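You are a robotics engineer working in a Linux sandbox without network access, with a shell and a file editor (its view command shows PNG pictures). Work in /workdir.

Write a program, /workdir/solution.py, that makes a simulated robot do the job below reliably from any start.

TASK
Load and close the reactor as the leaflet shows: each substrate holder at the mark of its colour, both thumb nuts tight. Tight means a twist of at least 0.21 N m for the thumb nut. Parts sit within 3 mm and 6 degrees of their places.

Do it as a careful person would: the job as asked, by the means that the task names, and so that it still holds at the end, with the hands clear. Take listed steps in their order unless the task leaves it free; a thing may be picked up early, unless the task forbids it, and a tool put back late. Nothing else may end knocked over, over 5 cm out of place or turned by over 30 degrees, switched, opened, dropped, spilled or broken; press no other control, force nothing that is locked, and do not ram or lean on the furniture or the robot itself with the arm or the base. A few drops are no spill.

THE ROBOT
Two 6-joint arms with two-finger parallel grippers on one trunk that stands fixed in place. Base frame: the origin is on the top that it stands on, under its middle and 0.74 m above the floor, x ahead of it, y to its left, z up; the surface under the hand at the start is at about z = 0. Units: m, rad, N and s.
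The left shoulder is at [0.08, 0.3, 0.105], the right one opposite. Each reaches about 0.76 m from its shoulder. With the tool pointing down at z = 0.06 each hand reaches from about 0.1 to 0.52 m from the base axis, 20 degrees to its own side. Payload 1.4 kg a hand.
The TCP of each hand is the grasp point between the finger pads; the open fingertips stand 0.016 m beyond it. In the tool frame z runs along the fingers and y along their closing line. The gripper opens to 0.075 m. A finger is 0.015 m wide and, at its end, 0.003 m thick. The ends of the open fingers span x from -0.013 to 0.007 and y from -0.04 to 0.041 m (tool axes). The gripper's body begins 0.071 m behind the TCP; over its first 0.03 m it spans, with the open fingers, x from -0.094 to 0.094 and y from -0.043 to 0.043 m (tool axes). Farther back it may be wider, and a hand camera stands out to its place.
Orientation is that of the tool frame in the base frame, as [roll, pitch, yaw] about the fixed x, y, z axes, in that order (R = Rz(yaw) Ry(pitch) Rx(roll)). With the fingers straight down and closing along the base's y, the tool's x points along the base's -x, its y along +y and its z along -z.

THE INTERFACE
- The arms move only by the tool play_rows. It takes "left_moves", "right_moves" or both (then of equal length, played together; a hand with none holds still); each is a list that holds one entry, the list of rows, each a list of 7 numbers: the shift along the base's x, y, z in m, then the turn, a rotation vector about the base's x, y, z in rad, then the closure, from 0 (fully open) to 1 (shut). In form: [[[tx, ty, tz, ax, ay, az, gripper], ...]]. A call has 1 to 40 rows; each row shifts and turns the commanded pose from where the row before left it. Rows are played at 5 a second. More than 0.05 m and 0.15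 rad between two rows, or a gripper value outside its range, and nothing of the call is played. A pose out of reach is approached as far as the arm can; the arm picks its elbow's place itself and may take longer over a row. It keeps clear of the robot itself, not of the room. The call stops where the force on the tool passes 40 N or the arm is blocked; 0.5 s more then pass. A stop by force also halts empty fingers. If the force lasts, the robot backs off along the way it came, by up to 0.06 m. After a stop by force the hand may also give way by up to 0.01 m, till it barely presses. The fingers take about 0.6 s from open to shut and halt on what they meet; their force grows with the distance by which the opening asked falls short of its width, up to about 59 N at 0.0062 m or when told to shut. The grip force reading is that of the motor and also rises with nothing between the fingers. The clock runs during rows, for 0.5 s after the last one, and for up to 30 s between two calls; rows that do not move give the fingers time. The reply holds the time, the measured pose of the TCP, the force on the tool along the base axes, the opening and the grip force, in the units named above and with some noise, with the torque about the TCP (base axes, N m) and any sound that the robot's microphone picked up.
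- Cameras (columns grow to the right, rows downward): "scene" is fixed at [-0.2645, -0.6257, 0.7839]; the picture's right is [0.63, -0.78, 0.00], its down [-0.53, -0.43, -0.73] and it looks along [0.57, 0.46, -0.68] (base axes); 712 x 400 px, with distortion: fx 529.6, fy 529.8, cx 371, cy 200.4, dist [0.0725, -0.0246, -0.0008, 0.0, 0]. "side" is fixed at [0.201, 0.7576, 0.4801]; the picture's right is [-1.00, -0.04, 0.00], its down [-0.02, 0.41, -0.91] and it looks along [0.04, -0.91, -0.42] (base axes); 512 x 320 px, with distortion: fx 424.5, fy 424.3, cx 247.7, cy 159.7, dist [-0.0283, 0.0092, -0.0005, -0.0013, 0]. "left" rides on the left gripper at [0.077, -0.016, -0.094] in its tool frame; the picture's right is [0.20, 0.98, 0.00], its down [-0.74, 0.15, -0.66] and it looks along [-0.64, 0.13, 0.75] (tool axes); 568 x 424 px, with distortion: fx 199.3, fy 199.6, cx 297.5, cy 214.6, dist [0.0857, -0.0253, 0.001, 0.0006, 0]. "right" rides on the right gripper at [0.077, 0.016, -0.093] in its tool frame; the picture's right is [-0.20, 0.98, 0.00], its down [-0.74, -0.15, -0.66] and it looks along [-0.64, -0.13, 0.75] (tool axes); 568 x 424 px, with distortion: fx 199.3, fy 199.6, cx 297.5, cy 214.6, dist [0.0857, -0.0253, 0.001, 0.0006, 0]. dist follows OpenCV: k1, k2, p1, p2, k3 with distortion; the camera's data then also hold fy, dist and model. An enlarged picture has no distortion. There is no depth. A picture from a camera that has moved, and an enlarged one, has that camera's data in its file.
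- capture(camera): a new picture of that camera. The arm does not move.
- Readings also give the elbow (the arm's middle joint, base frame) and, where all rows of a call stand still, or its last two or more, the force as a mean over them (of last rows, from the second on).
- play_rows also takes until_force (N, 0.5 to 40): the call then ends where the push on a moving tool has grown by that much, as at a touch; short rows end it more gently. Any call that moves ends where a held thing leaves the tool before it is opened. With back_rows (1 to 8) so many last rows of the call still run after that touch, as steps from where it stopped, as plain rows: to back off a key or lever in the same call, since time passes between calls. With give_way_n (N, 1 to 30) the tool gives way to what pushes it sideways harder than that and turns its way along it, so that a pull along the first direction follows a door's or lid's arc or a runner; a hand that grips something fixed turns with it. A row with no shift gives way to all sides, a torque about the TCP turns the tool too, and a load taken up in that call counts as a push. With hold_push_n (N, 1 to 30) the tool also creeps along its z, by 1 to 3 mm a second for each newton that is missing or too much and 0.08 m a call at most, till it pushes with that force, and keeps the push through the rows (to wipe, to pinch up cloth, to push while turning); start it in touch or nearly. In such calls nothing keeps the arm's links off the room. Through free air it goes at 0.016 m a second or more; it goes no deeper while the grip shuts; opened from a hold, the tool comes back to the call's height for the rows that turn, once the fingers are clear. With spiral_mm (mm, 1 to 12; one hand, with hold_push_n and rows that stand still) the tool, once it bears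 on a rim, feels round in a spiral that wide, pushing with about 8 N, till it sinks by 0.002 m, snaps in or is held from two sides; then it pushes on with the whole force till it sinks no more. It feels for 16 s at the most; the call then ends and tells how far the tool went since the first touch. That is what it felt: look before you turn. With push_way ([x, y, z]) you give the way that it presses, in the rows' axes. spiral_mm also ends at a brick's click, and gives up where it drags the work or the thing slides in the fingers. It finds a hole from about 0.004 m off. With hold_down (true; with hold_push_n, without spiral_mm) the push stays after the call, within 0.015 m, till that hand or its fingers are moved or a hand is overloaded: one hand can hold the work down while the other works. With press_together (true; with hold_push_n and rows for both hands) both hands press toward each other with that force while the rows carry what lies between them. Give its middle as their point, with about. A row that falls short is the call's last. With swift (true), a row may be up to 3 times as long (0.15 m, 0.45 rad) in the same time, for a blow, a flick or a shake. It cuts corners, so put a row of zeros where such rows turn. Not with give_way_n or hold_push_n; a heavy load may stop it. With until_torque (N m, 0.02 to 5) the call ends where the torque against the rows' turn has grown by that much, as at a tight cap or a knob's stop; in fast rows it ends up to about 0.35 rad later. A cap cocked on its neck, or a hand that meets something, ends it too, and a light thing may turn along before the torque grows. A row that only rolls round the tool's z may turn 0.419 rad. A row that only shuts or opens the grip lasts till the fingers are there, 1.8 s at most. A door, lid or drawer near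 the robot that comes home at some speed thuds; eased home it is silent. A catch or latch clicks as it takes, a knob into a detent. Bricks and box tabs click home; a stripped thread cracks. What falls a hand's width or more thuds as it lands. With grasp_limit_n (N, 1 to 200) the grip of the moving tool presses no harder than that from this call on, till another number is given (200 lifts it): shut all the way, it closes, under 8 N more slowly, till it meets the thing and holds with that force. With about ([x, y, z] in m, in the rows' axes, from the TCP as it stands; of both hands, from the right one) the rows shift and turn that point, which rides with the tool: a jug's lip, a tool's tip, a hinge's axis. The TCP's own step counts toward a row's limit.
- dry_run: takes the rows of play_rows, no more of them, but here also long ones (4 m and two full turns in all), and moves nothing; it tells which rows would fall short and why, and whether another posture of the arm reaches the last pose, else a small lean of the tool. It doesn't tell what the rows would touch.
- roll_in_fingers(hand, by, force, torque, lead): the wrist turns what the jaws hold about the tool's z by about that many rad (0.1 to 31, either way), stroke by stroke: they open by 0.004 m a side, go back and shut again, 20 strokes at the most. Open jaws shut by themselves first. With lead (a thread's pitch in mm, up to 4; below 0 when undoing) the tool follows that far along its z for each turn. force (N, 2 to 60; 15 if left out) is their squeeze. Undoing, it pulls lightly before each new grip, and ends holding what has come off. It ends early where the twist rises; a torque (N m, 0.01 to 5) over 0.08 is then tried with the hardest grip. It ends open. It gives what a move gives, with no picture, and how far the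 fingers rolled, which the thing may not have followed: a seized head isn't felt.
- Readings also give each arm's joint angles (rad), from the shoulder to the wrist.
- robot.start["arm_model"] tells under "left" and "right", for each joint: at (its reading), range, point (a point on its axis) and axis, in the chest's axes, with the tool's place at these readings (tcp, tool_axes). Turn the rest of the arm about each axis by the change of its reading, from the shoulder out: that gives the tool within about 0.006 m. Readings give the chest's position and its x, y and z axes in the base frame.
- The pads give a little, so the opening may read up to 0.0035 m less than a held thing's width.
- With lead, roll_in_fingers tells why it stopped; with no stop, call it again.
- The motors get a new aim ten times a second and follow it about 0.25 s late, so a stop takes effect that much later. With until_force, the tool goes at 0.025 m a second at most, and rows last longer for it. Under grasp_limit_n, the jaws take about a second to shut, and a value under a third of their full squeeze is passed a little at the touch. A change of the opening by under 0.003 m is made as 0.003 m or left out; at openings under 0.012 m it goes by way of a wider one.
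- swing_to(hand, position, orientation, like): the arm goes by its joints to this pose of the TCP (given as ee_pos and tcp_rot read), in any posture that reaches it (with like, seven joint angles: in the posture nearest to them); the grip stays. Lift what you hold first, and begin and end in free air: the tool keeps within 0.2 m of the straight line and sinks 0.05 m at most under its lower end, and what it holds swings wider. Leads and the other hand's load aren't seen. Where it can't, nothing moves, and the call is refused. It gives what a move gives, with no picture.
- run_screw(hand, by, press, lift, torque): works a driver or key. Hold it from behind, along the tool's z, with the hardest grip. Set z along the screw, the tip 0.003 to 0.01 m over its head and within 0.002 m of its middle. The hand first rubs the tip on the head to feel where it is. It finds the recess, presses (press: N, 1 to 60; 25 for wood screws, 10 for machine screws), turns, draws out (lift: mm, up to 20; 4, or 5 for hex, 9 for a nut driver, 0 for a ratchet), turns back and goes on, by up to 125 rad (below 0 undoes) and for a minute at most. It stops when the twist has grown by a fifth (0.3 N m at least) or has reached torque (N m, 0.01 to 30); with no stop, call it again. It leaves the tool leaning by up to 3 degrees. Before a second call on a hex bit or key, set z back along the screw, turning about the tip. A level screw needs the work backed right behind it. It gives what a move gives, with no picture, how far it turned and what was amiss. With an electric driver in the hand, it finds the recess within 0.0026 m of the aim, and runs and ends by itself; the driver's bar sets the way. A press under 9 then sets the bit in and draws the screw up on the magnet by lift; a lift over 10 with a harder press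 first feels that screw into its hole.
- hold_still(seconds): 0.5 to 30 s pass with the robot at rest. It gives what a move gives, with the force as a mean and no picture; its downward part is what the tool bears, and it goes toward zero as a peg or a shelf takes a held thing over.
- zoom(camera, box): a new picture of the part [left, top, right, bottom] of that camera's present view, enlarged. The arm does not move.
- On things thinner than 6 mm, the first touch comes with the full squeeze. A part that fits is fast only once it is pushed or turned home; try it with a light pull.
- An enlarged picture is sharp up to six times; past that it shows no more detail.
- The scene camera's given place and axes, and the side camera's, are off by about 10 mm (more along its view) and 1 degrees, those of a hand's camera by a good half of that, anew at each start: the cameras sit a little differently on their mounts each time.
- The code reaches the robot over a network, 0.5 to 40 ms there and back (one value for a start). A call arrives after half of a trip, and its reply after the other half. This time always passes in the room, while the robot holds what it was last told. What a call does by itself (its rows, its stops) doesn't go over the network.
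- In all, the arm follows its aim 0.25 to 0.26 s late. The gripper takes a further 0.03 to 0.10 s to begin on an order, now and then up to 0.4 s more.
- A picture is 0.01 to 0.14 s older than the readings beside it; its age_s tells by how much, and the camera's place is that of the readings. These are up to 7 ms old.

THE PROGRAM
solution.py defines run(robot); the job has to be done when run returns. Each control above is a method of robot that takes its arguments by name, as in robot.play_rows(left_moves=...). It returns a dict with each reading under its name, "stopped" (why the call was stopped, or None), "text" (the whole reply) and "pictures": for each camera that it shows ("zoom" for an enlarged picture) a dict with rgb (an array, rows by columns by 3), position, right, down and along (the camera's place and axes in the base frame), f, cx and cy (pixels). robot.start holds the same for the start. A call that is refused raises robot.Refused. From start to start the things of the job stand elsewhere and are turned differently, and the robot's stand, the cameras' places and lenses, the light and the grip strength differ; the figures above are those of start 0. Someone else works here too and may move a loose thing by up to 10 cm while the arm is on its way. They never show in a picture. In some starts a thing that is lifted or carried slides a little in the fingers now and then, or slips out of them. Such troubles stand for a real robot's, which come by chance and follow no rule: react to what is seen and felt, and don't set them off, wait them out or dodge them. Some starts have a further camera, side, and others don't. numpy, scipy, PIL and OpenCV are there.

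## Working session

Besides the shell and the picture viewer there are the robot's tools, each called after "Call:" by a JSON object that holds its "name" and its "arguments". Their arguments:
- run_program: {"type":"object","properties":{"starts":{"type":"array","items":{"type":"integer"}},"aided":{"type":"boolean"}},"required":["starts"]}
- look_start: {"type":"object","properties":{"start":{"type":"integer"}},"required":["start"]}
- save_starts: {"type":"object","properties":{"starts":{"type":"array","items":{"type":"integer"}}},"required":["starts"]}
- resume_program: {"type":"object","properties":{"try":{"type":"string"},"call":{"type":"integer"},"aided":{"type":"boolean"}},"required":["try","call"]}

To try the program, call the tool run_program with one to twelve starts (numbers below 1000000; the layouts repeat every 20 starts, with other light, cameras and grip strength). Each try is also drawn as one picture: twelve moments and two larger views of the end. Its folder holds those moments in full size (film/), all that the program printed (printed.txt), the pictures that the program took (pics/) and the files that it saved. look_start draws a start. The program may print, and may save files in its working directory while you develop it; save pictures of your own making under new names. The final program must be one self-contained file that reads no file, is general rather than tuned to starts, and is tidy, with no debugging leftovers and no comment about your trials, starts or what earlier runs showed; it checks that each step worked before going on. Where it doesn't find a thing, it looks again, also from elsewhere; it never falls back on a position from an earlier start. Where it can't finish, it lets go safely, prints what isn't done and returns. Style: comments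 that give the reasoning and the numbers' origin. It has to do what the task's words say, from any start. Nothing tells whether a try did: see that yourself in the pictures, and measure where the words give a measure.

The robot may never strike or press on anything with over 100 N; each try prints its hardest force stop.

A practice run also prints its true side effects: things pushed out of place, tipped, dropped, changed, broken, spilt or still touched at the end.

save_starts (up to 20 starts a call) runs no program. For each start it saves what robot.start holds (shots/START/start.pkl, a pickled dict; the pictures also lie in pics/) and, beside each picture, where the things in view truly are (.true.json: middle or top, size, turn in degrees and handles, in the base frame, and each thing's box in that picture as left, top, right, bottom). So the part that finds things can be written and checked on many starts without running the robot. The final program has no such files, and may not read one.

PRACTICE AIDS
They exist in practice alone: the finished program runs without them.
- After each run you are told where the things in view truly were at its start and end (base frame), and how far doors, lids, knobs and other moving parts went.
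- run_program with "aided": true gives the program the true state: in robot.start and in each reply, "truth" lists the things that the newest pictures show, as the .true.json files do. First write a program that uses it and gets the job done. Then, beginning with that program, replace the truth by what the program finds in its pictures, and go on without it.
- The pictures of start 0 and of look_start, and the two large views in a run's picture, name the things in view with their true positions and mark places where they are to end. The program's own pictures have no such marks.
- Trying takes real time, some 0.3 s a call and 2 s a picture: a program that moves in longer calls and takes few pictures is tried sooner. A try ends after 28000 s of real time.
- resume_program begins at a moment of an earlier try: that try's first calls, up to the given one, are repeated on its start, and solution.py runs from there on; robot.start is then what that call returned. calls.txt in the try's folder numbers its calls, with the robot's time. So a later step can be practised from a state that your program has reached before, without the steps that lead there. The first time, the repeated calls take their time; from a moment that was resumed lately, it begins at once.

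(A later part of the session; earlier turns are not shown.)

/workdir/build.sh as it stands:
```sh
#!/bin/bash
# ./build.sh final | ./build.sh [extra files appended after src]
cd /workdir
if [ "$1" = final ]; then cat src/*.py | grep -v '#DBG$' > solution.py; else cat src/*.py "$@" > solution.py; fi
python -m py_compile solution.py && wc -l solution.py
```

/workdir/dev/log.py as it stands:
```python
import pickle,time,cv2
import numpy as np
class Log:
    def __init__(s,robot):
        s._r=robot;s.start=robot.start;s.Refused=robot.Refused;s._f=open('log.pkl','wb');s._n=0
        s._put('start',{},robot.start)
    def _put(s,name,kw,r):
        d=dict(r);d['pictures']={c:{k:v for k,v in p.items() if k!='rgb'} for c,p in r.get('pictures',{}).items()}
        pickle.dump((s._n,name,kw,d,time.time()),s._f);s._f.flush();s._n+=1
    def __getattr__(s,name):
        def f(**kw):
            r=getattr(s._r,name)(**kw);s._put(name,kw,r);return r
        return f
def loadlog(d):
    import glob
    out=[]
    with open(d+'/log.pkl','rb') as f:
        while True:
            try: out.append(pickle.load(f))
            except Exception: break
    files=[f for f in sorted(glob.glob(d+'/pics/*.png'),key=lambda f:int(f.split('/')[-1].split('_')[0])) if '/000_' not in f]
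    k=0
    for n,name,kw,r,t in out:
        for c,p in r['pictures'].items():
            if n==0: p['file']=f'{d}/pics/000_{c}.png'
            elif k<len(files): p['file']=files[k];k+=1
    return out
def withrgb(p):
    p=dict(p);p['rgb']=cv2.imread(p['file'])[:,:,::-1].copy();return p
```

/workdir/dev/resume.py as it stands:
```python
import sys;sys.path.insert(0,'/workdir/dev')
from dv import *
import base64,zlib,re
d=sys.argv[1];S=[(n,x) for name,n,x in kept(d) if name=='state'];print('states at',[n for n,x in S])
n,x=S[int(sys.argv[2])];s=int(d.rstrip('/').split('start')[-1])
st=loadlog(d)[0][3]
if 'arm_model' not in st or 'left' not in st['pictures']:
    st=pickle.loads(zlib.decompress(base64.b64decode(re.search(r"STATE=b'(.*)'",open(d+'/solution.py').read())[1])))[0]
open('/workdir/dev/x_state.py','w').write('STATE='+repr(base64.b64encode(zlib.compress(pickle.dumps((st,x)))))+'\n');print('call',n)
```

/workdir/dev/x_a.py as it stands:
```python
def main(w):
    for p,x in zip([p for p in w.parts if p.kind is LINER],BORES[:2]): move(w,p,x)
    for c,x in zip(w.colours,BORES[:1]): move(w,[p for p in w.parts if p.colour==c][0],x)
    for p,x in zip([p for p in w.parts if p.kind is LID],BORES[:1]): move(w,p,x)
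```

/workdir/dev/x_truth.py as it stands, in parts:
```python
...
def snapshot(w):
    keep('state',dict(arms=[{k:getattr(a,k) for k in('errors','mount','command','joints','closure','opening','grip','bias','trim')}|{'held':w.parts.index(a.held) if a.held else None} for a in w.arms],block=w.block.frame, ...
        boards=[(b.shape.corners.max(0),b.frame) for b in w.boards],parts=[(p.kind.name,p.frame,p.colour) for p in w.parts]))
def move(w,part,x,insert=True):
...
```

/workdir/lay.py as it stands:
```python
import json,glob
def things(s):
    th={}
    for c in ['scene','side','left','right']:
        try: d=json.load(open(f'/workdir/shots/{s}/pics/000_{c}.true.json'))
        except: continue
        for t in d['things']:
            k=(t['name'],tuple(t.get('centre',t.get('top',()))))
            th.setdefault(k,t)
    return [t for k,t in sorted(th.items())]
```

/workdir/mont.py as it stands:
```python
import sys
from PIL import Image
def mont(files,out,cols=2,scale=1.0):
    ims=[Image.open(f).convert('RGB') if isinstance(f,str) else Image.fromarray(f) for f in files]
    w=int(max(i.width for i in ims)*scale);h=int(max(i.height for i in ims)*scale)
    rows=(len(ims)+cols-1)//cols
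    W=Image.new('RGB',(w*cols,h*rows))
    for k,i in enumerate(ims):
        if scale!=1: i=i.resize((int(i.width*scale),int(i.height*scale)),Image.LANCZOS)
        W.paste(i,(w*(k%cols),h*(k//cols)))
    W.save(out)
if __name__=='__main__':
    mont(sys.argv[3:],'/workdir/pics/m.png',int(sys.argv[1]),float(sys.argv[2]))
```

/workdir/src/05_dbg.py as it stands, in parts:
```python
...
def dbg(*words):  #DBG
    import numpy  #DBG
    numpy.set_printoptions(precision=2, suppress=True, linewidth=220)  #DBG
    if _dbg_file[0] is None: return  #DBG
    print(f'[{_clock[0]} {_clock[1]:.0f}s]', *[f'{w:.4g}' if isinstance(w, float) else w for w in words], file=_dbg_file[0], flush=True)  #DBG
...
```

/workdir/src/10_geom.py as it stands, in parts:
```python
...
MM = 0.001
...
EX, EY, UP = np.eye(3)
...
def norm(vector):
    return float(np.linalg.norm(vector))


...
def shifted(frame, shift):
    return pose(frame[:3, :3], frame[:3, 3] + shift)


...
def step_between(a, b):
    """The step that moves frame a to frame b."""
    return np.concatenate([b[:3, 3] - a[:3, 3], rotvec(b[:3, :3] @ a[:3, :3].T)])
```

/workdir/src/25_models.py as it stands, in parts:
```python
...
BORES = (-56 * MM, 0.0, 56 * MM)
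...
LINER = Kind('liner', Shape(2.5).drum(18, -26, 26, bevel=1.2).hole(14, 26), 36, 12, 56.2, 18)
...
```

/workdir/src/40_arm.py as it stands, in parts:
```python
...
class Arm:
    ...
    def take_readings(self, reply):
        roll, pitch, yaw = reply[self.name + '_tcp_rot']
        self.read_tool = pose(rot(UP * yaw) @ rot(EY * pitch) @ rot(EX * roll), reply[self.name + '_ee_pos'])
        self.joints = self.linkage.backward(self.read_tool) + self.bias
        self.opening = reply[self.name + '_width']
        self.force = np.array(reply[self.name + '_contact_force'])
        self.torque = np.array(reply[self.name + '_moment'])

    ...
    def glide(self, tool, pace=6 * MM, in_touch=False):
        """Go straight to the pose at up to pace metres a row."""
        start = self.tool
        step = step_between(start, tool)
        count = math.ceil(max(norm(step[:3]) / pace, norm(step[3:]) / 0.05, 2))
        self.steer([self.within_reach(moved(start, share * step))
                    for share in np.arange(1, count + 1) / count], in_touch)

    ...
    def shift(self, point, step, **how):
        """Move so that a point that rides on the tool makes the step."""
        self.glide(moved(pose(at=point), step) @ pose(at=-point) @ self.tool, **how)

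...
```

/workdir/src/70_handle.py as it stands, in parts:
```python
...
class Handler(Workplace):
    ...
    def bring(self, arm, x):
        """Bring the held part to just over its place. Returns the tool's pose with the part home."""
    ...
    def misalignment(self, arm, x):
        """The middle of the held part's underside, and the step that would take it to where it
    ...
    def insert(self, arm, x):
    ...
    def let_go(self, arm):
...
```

```bash
cd /workdir && cat runs/012_start12/dbg.txt | tr -s ' ' | cut -c1-200 | sed -n '49,200p' | grep -E 'miss|DIP|LIFT'; python - <<'E'
import sys;sys.path.insert(0,'/workdir/dev')
from dv import *
R=pickle.load(open('/workdir/dev/hyst.pkl','rb'))
for j in (3,4,5):
    D=np.array([r[1:] for r in R if r[0]==j])*1e3
    print(j,'others read:');print(D[:,2,:3].T.round(1)[:,::2])
E
```

```text
[43 191s] miss [-0.08 1.2 -3. 6.36 6.75 -0.19] [([0.333, -0.037, 0.082], 1)]
[46 193s] miss [ 0.59 -0.91 -0.62 2.14 -12.91 -0.06] [([0.333, -0.035, 0.081], 1)]
[46 193s] LIFT
[49 196s] miss [ 1.43 -1.99 -1.15 -0.1 -14.64 -0.05] [([0.332, -0.034, 0.082], 1)]
[52 198s] miss [ 0.86 -1.87 -0.88 0.02 -12.38 -0.05] [([0.333, -0.034, 0.082], 1)]
[55 201s] miss [-1.08 -0.28 -0.36 8.25 14.72 -0.12] [([0.333, -0.036, 0.08], 1)]
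[55 201s] LIFT
[58 203s] miss [-0.94 -0.32 -0.25 11.6 18.6 -0.24] [([0.333, -0.035, 0.08], 1)]
[58 203s] LIFT
[61 206s] miss [-0.32 -0.31 0.66 14.48 2.22 -0.11] [([0.333, -0.035, 0.08], 0)]
[61 206s] DIP
[64 208s] miss [-1.12 -0.21 -0.19 16.45 19.1 -0.28] [([0.333, -0.035, 0.08], 0)]
[64 208s] LIFT
[67 211s] miss [-0.99 -0.27 -0.19 19.99 21.68 -0.36] [([0.333, -0.035, 0.08], 0)]
[67 211s] LIFT
[70 213s] miss [-0.91 -0.28 0.04 19.22 20.64 -0.38] [([0.333, -0.035, 0.08], 0)]
[70 213s] LIFT
[73 215s] miss [-1.13 -0.4 -0.33 17.57 23.39 -0.43] [([0.333, -0.035, 0.08], 0)]
[73 215s] LIFT
[76 217s] miss [-0.93 -0.29 -0.17 21.55 23.81 -0.46] [([0.333, -0.035, 0.08], 0)]
[76 217s] LIFT
[79 219s] miss [-0.31 -0.42 0.22 17.05 11.1 -0.36] [([0.333, -0.035, 0.08], 0)]
[79 219s] LIFT
[82 221s] miss [-0.3 -0.42 0.41 16.61 10.83 -0.34] [([0.333, -0.035, 0.08], 0)]
[82 221s] DIP
[85 223s] miss [-0.33 -0.41 0.23 16.93 11.45 -0.37] [([0.333, -0.035, 0.08], 0)]
[85 223s] LIFT
[88 225s] miss [-0.27 -0.42 0.28 18.13 11.68 -0.4 ] [([0.333, -0.035, 0.08], 0)]
[88 225s] DIP
3 others read:
[[-2.8 -5.2 -4.2 -4.  -2.7 -3.7 -1.1 -2.3 -4.1 -3.3 -4.2 -5.7 -4.4 -4.  -3.7 -1.5 -2.4 -2.9]
 [ 2.1  3.3  3.3  2.3  1.7  2.5  2.3  2.5  3.   2.7  2.4  2.6  2.7  2.8  2.1  2.6  2.9  2.1]
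 [-2.6 -3.2 -3.6 -2.7 -1.9 -2.6 -2.5 -2.5 -3.4 -3.  -2.6 -2.6 -3.7 -3.1 -2.7 -2.8 -3.2 -2.6]]
4 others read:
[[-3.6 -3.1 -5.1 -2.4 -4.6 -0.6 -2.  -0.4 -1.1 -0.3 -0.9 -1.2 -0.7 -2.5 -0.8 -4.9 -3.7 -4.4]
 [ 2.7  3.1  2.5  2.6  2.9  3.4  3.3  2.8  2.2  3.   2.1  2.1  2.   2.   2.3  3.5  2.5  2.4]
 [-3.3 -4.2 -2.9 -2.7 -2.9 -3.8 -3.4 -3.8 -2.4 -4.  -2.7 -2.7 -2.6 -2.6 -2.7 -3.5 -2.5 -2.9]]
5 others read:
[[-1.5 -4.8 -4.5 -2.1 -3.  -3.  -1.6 -2.1 -1.2 -0.8 -0.7 -1.6 -4.4 -1.2 -3.5 -1.7 -1.7 -1.9]
 [ 2.   2.3  1.9  2.5  1.6  1.8  2.2  2.9  2.6  2.7  2.   2.3  2.8  1.9  2.3  2.7  2.4  2.2]
 [-2.8 -2.1 -1.5 -3.1 -1.8 -1.9 -2.4 -3.2 -3.1 -2.6 -2.2 -2.3 -2.5 -2.3 -2.2 -2.9 -2.9 -2.3]]
```

```bash
cd /workdir
cat > dev/x_c.py <<'E'
def raw(a,name,**kw):
    t0=a.tool;c0=a.command;r=getattr(a.robot,name)(**kw);a.take_readings(r)
    dbg('RAW',name,{k:v for k,v in kw.items() if 'moves' not in k},'moved',step_between(t0,a.tool)*1e3,'F',a.force,a.torque);return r
def main(w):
    p=[p for p in w.parts if p.kind is LINER][0];x=BORES[0]
    a=move(w,p,x,False);w.bring(a,x);g0=None
    for k,(off,push) in enumerate((((0,0),5),((2,0),5),((0,-3),5),((-2.5,1.5),3),((0,1.5),8))):
        for i in range(4):
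            foot,miss=w.misalignment(a,x);miss[:3]+=np.array([*off,5])*MM
            if norm(miss[:2])<1.0*MM and abs(miss[2])<3*MM: break
            if i<3: a.shift(foot,miss)
        if k==0: snapshot(w)
        raw(a,'play_rows',left_moves=[[[0,0,0,0,0,0,a.closure]]*10],hold_push_n=push,spiral_mm=4,push_way=[0,0,-1])
        a.command=a.joints
        foot,miss=w.misalignment(a,x)
        raw(a,'hold_still',seconds=1)
        if k==4: break
        a.glide(shifted(a.tool,UP*(miss[2]+15*MM)),in_touch=True)
        a.glide(shifted(a.tool,UP*(5*MM)))
    w.let_go(a)
E
./build.sh dev/x_state.py dev/x_truth.py dev/x_c.py
```

```text
1367 solution.py
```

Call:
{"name": "resume_program", "arguments": {"try": "011_start12", "call": 75, "aided": true}}

```text
start 12: the program ran to its end; ended at 304 s after 98 calls; force stops 0; side effects: none; picture: runs/013_start12/film.png
truly, at the start (base frame, m): reactor block middle [0.318, -0.089, 0.058], turned -107.0 degrees; white liner middle [0.383, 0.269, 0.034], turned -88.0 degrees; blue substrate holder middle [0.252, 0.201, 0.038], turned -44.0 degrees; liner lid middle [0.308, 0.266, 0.021], turned -88.0 degrees; white liner middle [0.419, 0.206, 0.034], turned 178.0 degrees; orange substrate holder middle [0.206, 0.141, 0.038], turned -107.0 degrees; liner lid middle [0.311, 0.193, 0.021], turned -88.0 degrees; white liner middle [0.389, 0.123, 0.034], turned -88.0 degrees; green substrate holder middle [0.22, 0.281, 0.038], turned -147.0 degrees; liner lid middle [0.297, 0.12, 0.021], turned 2.0 degrees; clamp bar middle [0.367, -0.429, 0.024], turned -89.0 degrees; disc spring pack middle [0.268, -0.269, 0.006], turned 128.0 degrees; disc spring pack middle [0.244, -0.378, 0.014], turned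 9.0 degrees; thumb nut middle [0.321, -0.423, 0.017], turned 6.0 degrees; thumb nut middle [0.191, -0.429, 0.009], turned -66.0 degrees; reactor leaflet middle [0.573, -0.301, 0.133], turned -89.0 degrees
truly, at the end (base frame, m): reactor block middle [0.318, -0.089, 0.058], turned -107.0 degrees; white liner middle [0.334, -0.035, 0.072], turned 23.0 degrees; blue substrate holder middle [0.252, 0.201, 0.038], turned -44.0 degrees; liner lid middle [0.308, 0.266, 0.021], turned -88.0 degrees; white liner middle [0.419, 0.206, 0.034], turned 178.0 degrees; liner lid middle [0.311, 0.193, 0.021], turned -88.0 degrees; white liner middle [0.389, 0.123, 0.034], turned -88.0 degrees; green substrate holder middle [0.22, 0.281, 0.038], turned -147.0 degrees; liner lid middle [0.297, 0.12, 0.021], turned 2.0 degrees; clamp bar middle [0.367, -0.429, 0.024], turned -89.0 degrees; disc spring pack middle [0.268, -0.269, 0.006], turned 128.0 degrees; disc spring pack middle [0.244, -0.378, 0.014], turned 9.0 degrees; thumb nut middle [0.321, -0.423, 0.017], turned 6.0 degrees; thumb nut middle [0.191, -0.429, 0.009], turned -66.0 degrees; clamp board middle [0.317, -0.429, 0.01], turned -89.0 degrees; liner board middle [0.311, 0.193, 0.004], turned -88.0 degrees
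```

```bash
cd /workdir && wc -l src/*.py dev/*.py && grep -E 'RAW|REPLY|miss|steer' runs/013_start12/dbg.txt | cut -c1-700 | head -80
```

```text
Error model (found): joint offsets sd 30 mrad (j4-6 up to 90), cam mount 5mm/7mrad, base 8mm/8mrad, little sag; rest <1.5mm. Single block view has ~4 mrad (about block) + 1mm depth noise. cx,cy are from pixel corner (-0.5).
Block (mm): plate 240x100x10; body 220x70.4, top z 56.2; bores x=0,+-56 r18.35; studs x=+-98 r4 top 116; marks x+-14, y -24..-35 (blue x=-56, orange, green +56 in starts seen).
src/10_geom,20_shape,30_fit written (View, Body, fit, support). dev/dv.py = dev helpers (draw, show, zooms, shape_ba).
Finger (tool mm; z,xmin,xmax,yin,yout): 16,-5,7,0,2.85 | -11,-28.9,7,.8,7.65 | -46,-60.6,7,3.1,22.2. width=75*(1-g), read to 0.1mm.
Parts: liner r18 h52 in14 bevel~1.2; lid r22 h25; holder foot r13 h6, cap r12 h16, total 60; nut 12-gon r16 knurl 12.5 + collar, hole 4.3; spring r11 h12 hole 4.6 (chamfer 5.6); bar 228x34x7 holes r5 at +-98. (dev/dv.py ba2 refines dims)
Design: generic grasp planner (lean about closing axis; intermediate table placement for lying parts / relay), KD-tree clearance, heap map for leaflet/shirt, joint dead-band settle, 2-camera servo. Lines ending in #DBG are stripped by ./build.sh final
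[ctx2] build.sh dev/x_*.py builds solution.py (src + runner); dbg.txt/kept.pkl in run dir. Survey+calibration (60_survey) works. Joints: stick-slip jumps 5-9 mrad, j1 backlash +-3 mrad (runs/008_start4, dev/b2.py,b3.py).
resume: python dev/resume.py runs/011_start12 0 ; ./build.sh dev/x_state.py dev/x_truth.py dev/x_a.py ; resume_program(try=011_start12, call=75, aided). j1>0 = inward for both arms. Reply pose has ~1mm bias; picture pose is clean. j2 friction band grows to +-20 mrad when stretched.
    26 src/05_dbg.py
    88 src/10_geom.py
   116 src/20_shape.py
    70 src/25_models.py
   184 src/30_fit.py
   312 src/40_arm.py
    95 src/45_room.py
    74 src/50_see.py
   142 src/60_survey.py
   182 src/70_handle.py
    13 dev/a1.py
    22 dev/a10.py
    27 dev/a11.py
    16 dev/a2.py
    24 dev/a3.py
    27 dev/a3b.py
    29 dev/a4.py
    43 dev/a5.py
    51 dev/a6.py
    28 dev/a7.py
    31 dev/a7b.py
    18 dev/a8.py
    20 dev/a9.py
    13 dev/b1.py
    12 dev/b2.py
    10 dev/b3.py
    30 dev/base.py
   106 dev/dv.py
    22 dev/e1.py
    24 dev/e2.py
    33 dev/e3.py
    37 dev/kin.py
    29 dev/log.py
    15 dev/plot.py
     9 dev/resume.py
    18 dev/t1.py
     4 dev/x_a.py
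    19 dev/x_b.py
    20 dev/x_c.py
     1 dev/x_state.py
     9 dev/x_survey.py
    57 dev/x_truth.py
  2106 total
[0 133s] REPLY start None ['1.85 times; it has an f, cx and cy of its own']
[4 144s]   steer 8 left [ -3.27  12.34 -12.68   8.68  -2.28  -5.34] [ 1.18  0.76 -0.27] trim [-0.  7. -7.  9. -3. -6.] F [-0.4 -0.1  0.9]
[6 146s]   steer 4 left [-4.69  4.39 -2.27 -1.91  0.83  1.63] [ 1.14  1.69 -0.74] trim [-3. 10. -9.  8. -3. -5.] F [-0.6 -0.5  0.4]
[7 148s]   steer 3 left [-1.47 -4.12 -2.53 -1.88 -1.05  0.74] [1.47 0.41 1.84] trim [-4.  7. -9.  8. -3. -5.] F [-0.5  0.9  0.6]
[8 149s]   steer 3 left [ 0.09 -3.75 -1.82 -1.11 -0.82  2.11] [ 1.07 -0.07  1.55] trim [-4.  5. -9.  8. -3. -5.] F [ 0.6 -0.2  0.6]
[9 151s]   steer 3 left [-0.2  -3.34 -2.3  -1.   -0.83  1.82] [1.17 0.02 1.55] trim [-4.  2. -9.  8. -3. -5.] F [-1.5 -0.8 -1. ]
[11 154s]   steer 5 left [ 1.94 -4.84 -4.67 -1.68  1.    0.95] [ 1.71 -0.29  2.44] trim [ -4.  -1. -12.   6.  -3.  -5.] F [1.3 1.1 0.6]
[13 165s]   steer 5 left [ 2.94 -4.95 -9.41 14.3  -0.65 -0.  ] [-1.86  0.38  4.27] trim [ -4.   1. -17.  13.   7.  -2.] F [ 1.1 -2.5  0.5]
[15 165s]  miss [-4.43  4.54 -5.53 13.52  3.76 -0.08] [([0.338, -0.04, 0.087], 0)]
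[16 167s]   steer 3 left [  1.   -13.93  34.43 -23.72  -6.51  -2.33] [-2.04  0.61 -3.44] trim [-4. -9.  7. -4.  2. -4.] F [-1.1  1.2 -2.4]
[18 167s]  miss [-3.6  -0.52 -9.49 -0.11  3.05  0.01] [([0.337, -0.035, 0.09], 1)]
[19 169s]   steer 3 left [ 2.58 -6.    5.4  -1.43 -1.65 -2.8 ] [-1.48 -0.21  0.95] trim [ -2. -13.  11.  -5.   2.  -6.] F [-1.8  2.5 -2.1]
[21 169s]  miss [ -1.87  -1.09  -4.56 -15.3    5.75   0.12] [([0.335, -0.036, 0.085], 1)]
[22 172s]   steer 3 left [ -1.21 -13.65  12.49  -1.17  -5.43  -0.55] [-1.6   1.95  2.03] trim [ -2. -23.  19.  -5.  -1.  -6.] F [ 1.5 -1.7  0.8]
[24 172s]  miss [-1.12  2.34 -2.02  7.02 -1.04 -0.05] [([0.335, -0.038, 0.083], 1)]
[25 189s] REPLY play_rows None ['the left tool went since the first touch: [0.0011, 0.0005, -0.0004]']
[25 189s] RAW play_rows {'hold_push_n': 5, 'spiral_mm': 4, 'push_way': [0, 0, -1]} moved [  0.74   0.07  -3.13 -49.81 -41.21  -9.57] F [-1.9  2.2  7.3] [-0.03  0.2  -0.04]
[27 189s]  miss [-4.5   4.42 -1.07 61.15 45.95 -0.92] [([0.337, -0.039, 0.082], 4)]
[28 191s] RAW hold_still {'seconds': 1} moved [ 0.1   0.   -0.   -0.    0.01  0.  ] F [-2.2  2.8  7.6] [-0.07  0.22 -0.07]
[29 193s]   steer 4 left [  1.5   -3.19 -44.92  40.89   0.92  -0.39] [-0.38 -0.58 12.73] trim [ -2. -23.  19.  -5.  -1.  -6.] F [0.4 0.9 2.3]
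[30 195s]   steer 3 left [  2.11   6.34 -32.02  30.74   0.94   1.57] [-0.68 -0.41  5.56] trim [ -2. -23.  -3.  16.  -1.  -6.] F [-0.3  0.1  5. ]
[32 195s]  miss [-4.67  4.4  -1.19 58.   47.27 -1.11] [([0.337, -0.039, 0.082], 3)]
[33 197s]   steer 3 left [  0.38   0.61 -16.58  26.36  -1.12   3.74] [-1.76  2.22  3.82] trim [ -2. -22. -15.  34.  -2.  -3.] F [-2.5  5.7  0. ]
[35 197s]  miss [-4.3   4.42 -0.85 14.52 -0.71 -0.23] [([0.338, -0.04, 0.082], 0)]
[36 198s]   steer 3 left [ 0.12 -4.1  -6.16 22.19  7.76 -2.18] [-0.97  3.87  3.62] trim [ -2. -25. -19.  40.   3.  -3.] F [ 0.1 -1.1  4.1]
[38 198s]  miss [-4.07  3.98 -0.88 13.57 -1.3  -0.2 ] [([0.337, -0.04, 0.082], 0)]
[39 200s]   steer 3 left [ -0.32  -1.66 -13.35  -3.66   0.9   -6.06] [ 2.19 -3.27  4.06] trim [ -2. -26. -28.  37.   4.  -7.] F [ 0.9 -0.2  3.4]
[41 200s]  miss [  0.72  -5.27  -1.41 -16.43   3.7    0.48] [([0.333, -0.031, 0.082], 2)]
[42 218s] REPLY play_rows None ['the left tool went since the first touch: [0.0008, -0.0001, 0.0004]']
[42 218s] RAW play_rows {'hold_push_n': 5, 'spiral_mm': 4, 'push_way': [0, 0, -1]} moved [  0.72  -0.32  -1.11 -13.45 -46.72  -3.68] F [-1.3  2.   7.7] [0.1  0.1  0.06]
[44 218s]  miss [-2.24 -4.61 -1.5  -5.7  31.09  0.12] [([0.335, -0.032, 0.082], 2)]
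[45 219s] RAW hold_still {'seconds': 1} moved [ 0.1 -0.1 -0.  -0.   0.   0. ] F [0.8 1.2 7.8] [0.09 0.13 0.01]
[46 221s]   steer 4 left [  0.25  -4.52 -17.58 -30.86  24.53   0.68] [ 8.66 -7.55  7.67] trim [ -2. -26. -28.  37.   4.  -7.] F [ 0.6 -1.1 -1.5]
[47 223s]   steer 3 left [ -1.31   2.26 -27.68 -23.6   23.81   0.26] [ 9.42 -7.76  6.81] trim [ -2. -26. -40.  21.  24.  -7.] F [-1.6  3.4 -1.8]
[49 223s]  miss [ 21.25 -22.27  -4.55 -72.6  -64.66   0.75] [([0.314, -0.015, 0.085], 6)]
[50 225s]   steer 6 left [  1.29  -0.7   -6.3  -15.45  14.7    2.37] [ 4.05 -3.37  2.74] trim [ -1. -27. -40.  10.  34.  -7.] F [ 1.  -2.8  1.4]
[52 225s]  miss [  7.13  -0.7   -1.29  -8.23 -24.46   0.01] [([0.327, -0.035, 0.082], 2)]
[53 227s]   steer 3 left [ -0.77   0.88 -10.26   2.55   5.03   7.11] [ 1.6  -0.48  2.55] trim [ -1. -26. -40.  12.  37.  -7.] F [ 0.7 -1.5  0.3]
[55 227s]  miss [ 1.25  2.19 -3.04 -0.25  4.02  0.03] [([0.332, -0.038, 0.083], 1)]
[56 229s]   steer 3 left [  0.72   8.45 -19.33  -2.05  -1.66   7.21] [ 1.71 -3.99  1.33] trim [ -0. -20. -40.  10.  36.  -2.] F [-1.8  2.  -2.7]
[58 229s]  miss [  2.32  -0.71  -3.22 -10.56   6.56   0.42] [([0.331, -0.035, 0.084], 2)]
[59 237s] REPLY play_rows stopped in row 10 (left hand): it sank and bears again, or is held from two sides; the commanded pose is now the measured one ['the left tool went since the first touch: [0.0028, 0.0002, -0.0064]', 'stopped in row 10 (left hand): it sank and bears again, or is held from two sides; the commanded pose is now the measured one']
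[59 237s] RAW play_rows {'hold_push_n': 5, 'spiral_mm': 4, 'push_way': [0, 0, -1]} moved [ 3.27 -0.91 -8.68 -1.49 -4.58 -0.52] F [ 0.4 -1.4  0.2] [ 0.15  0.11 -0.03]
[61 237s]  miss [  0.92   0.6    5.83   3.56 -40.66  -0.24] [([0.334, -0.036, 0.076], 2)]
[62 239s] RAW hold_still {'seconds': 1} moved [ 0.   -0.1  -0.    0.   -0.01 -0.  ] F [ 0.4 -0.4  0.4] [ 0.02 -0.01 -0.02]
[63 241s]   steer 5 left [  1.23   1.48  32.05  -9.89 -13.03   1.11] [-4.08  1.95 -9.42] trim [ -0. -20. -40.  10.  36.  -2.] F [-1.3  1.9 -3.8]
[64 243s]   steer 3 left [  0.85   8.93  33.11  -9.87 -22.88   0.22] [ -4.9    0.66 -13.47] trim [ -0. -14. -17.   4.  36.  -2.] F [ 1.4 -3.1  0.9]
[66 243s]  miss [-12.52   4.04 -42.87  17.67  34.13   0.04] [([0.345, -0.04, 0.124], 2)]
[67 246s]   steer 8 left [  1.21   0.51  17.85  -6.42 -29.73   1.79] [-5.58 -0.64 -6.69] trim [  0. -14.  -4.  -1.  15.  -1.] F [-2.1  4.  -2.6]
[69 246s]  miss [ -5.26  -3.05 -11.92  -3.19  31.59   0.17] [([0.338, -0.033, 0.093], 2)]
[70 248s]   steer 3 left [ -4.11   2.95  -4.26   8.01 -17.1   -2.37] [-1.4   0.46 -1.2 ] trim [ -2. -12.  -7.   5.   3.  -3.] F [-0.5  0.4 -1.1]
[72 248s]  miss [-1.13 -1.51 -6.38 -0.3  26.62  0.11] [([0.334, -0.034, 0.087], 2)]
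[73 250s]   steer 3 left [ 2.11  9.72 -4.4   0.32 -5.79  3.44] [-1.07 -1.68 -3.14] trim [ -1.  -5. -10.   5.  -1.  -0.] F [-0.9  1.7 -2.2]
[75 250s]  miss [ 2.37 -2.44 -7.97 -1.67  4.78  0.03] [([0.331, -0.034, 0.089], 1)]
[76 267s] REPLY play_rows None ['the left tool went since the first touch: [0.0024, -0.0027, -0.0054]']
[76 267s] RAW play_rows {'hold_push_n': 3, 'spiral_mm': 4, 'push_way': [0, 0, -1]} moved [  1.51  -4.62 -13.32   9.29  -7.66   1.11] F [-1.   1.6  5.1] [ 0.1   0.09 -0.01]
[78 267s]  miss [ 0.15  0.54  4.3  -3.62 -7.75  0.02] [([0.334, -0.036, 0.077], 2)]
[79 269s] RAW hold_still {'seconds': 1} moved [0. 0. 0. 0. 0. 0.] F [-0.7  1.4  4.7] [0.12 0.1  0.  ]
[80 271s]   steer 5 left [  3.24 -31.48 -19.79  23.08   5.66  -1.27] [-1.18  0.74 18.05] trim [ -1.  -5. -10.   5.  -1.  -0.] F [-1.4  1.8 -3.5]
[81 273s]   steer 3 left [  0.63  -6.65 -11.    10.37   0.87   0.79] [-0.21 -0.01  5.51] trim [ -1. -15. -18.  12.  -1.  -0.] F [-2.3  3.9 -0.4]
[83 273s]  miss [  0.34   0.34   4.36 -42.82 -23.76   0.37] [([0.334, -0.037, 0.077], 3)]
[84 275s]   steer 3 left [ -0.8  -17.45  -6.6   15.08   3.81   2.55] [-0.39  2.41  8.9 ] trim [ -1. -27. -23.  23.  -1.  -0.] F [-1.1  5.6 -3.4]
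[86 275s]  miss [-0.38  0.51  3.38 -6.12  5.75  0.17] [([0.334, -0.036, 0.077], 1)]
[87 277s]   steer 3 left [  5.48  -9.03 -15.45  22.65   8.73   3.04] [-1.76  1.03  8.01] trim [  2. -34. -34.  39.   6.   2.] F [-0.5  2.6 -5. ]
[89 277s]  miss [  0.58   0.51   4.55   1.38 -27.    -0.04] [([0.334, -0.036, 0.077], 1)]
[90 279s]   steer 3 left [  3.4  -20.83   3.65   6.02  19.97   5.65] [0.29 2.84 8.65] trim [  5. -40. -34.  40.  20.   6.] F [ 1.5  0.9 -7. ]
[92 279s]  miss [  0.59   0.54   4.56   3.38 -27.36  -0.09] [([0.334, -0.036, 0.077], 1)]
[93 298s] REPLY play_rows None ['the left tool went since the first touch: [-0.0008, 0.0004, -0.0047]']
[93 298s] RAW play_rows {'hold_push_n': 8, 'spiral_mm': 4, 'push_way': [0, 0, -1]} moved [  0.64   2.92  -7.49 -32.56 -31.47   8.18] F [-4.7 -1.2 10.8] [0.16 0.09 0.09]
[95 298s]  miss [ 1.1   2.17  9.91 57.9  -8.59 -0.23] [([0.333, -0.035, 0.072], 2)]
[96 300s] RAW hold_still {'seconds': 1} moved [ 0.1   0.1   0.   -0.01  0.02  0.  ] F [-5.  -0.8  9.9] [0.18 0.11 0.12]
[98 304s]   steer 9 left [ 17.82  18.89 -34.54  45.97  -1.16  14.72] [-8.26 -1.47  0.39] trim [ 20. -20. -40.  40.  11.   6.] F [-2.4  3.3 -2.7]
```

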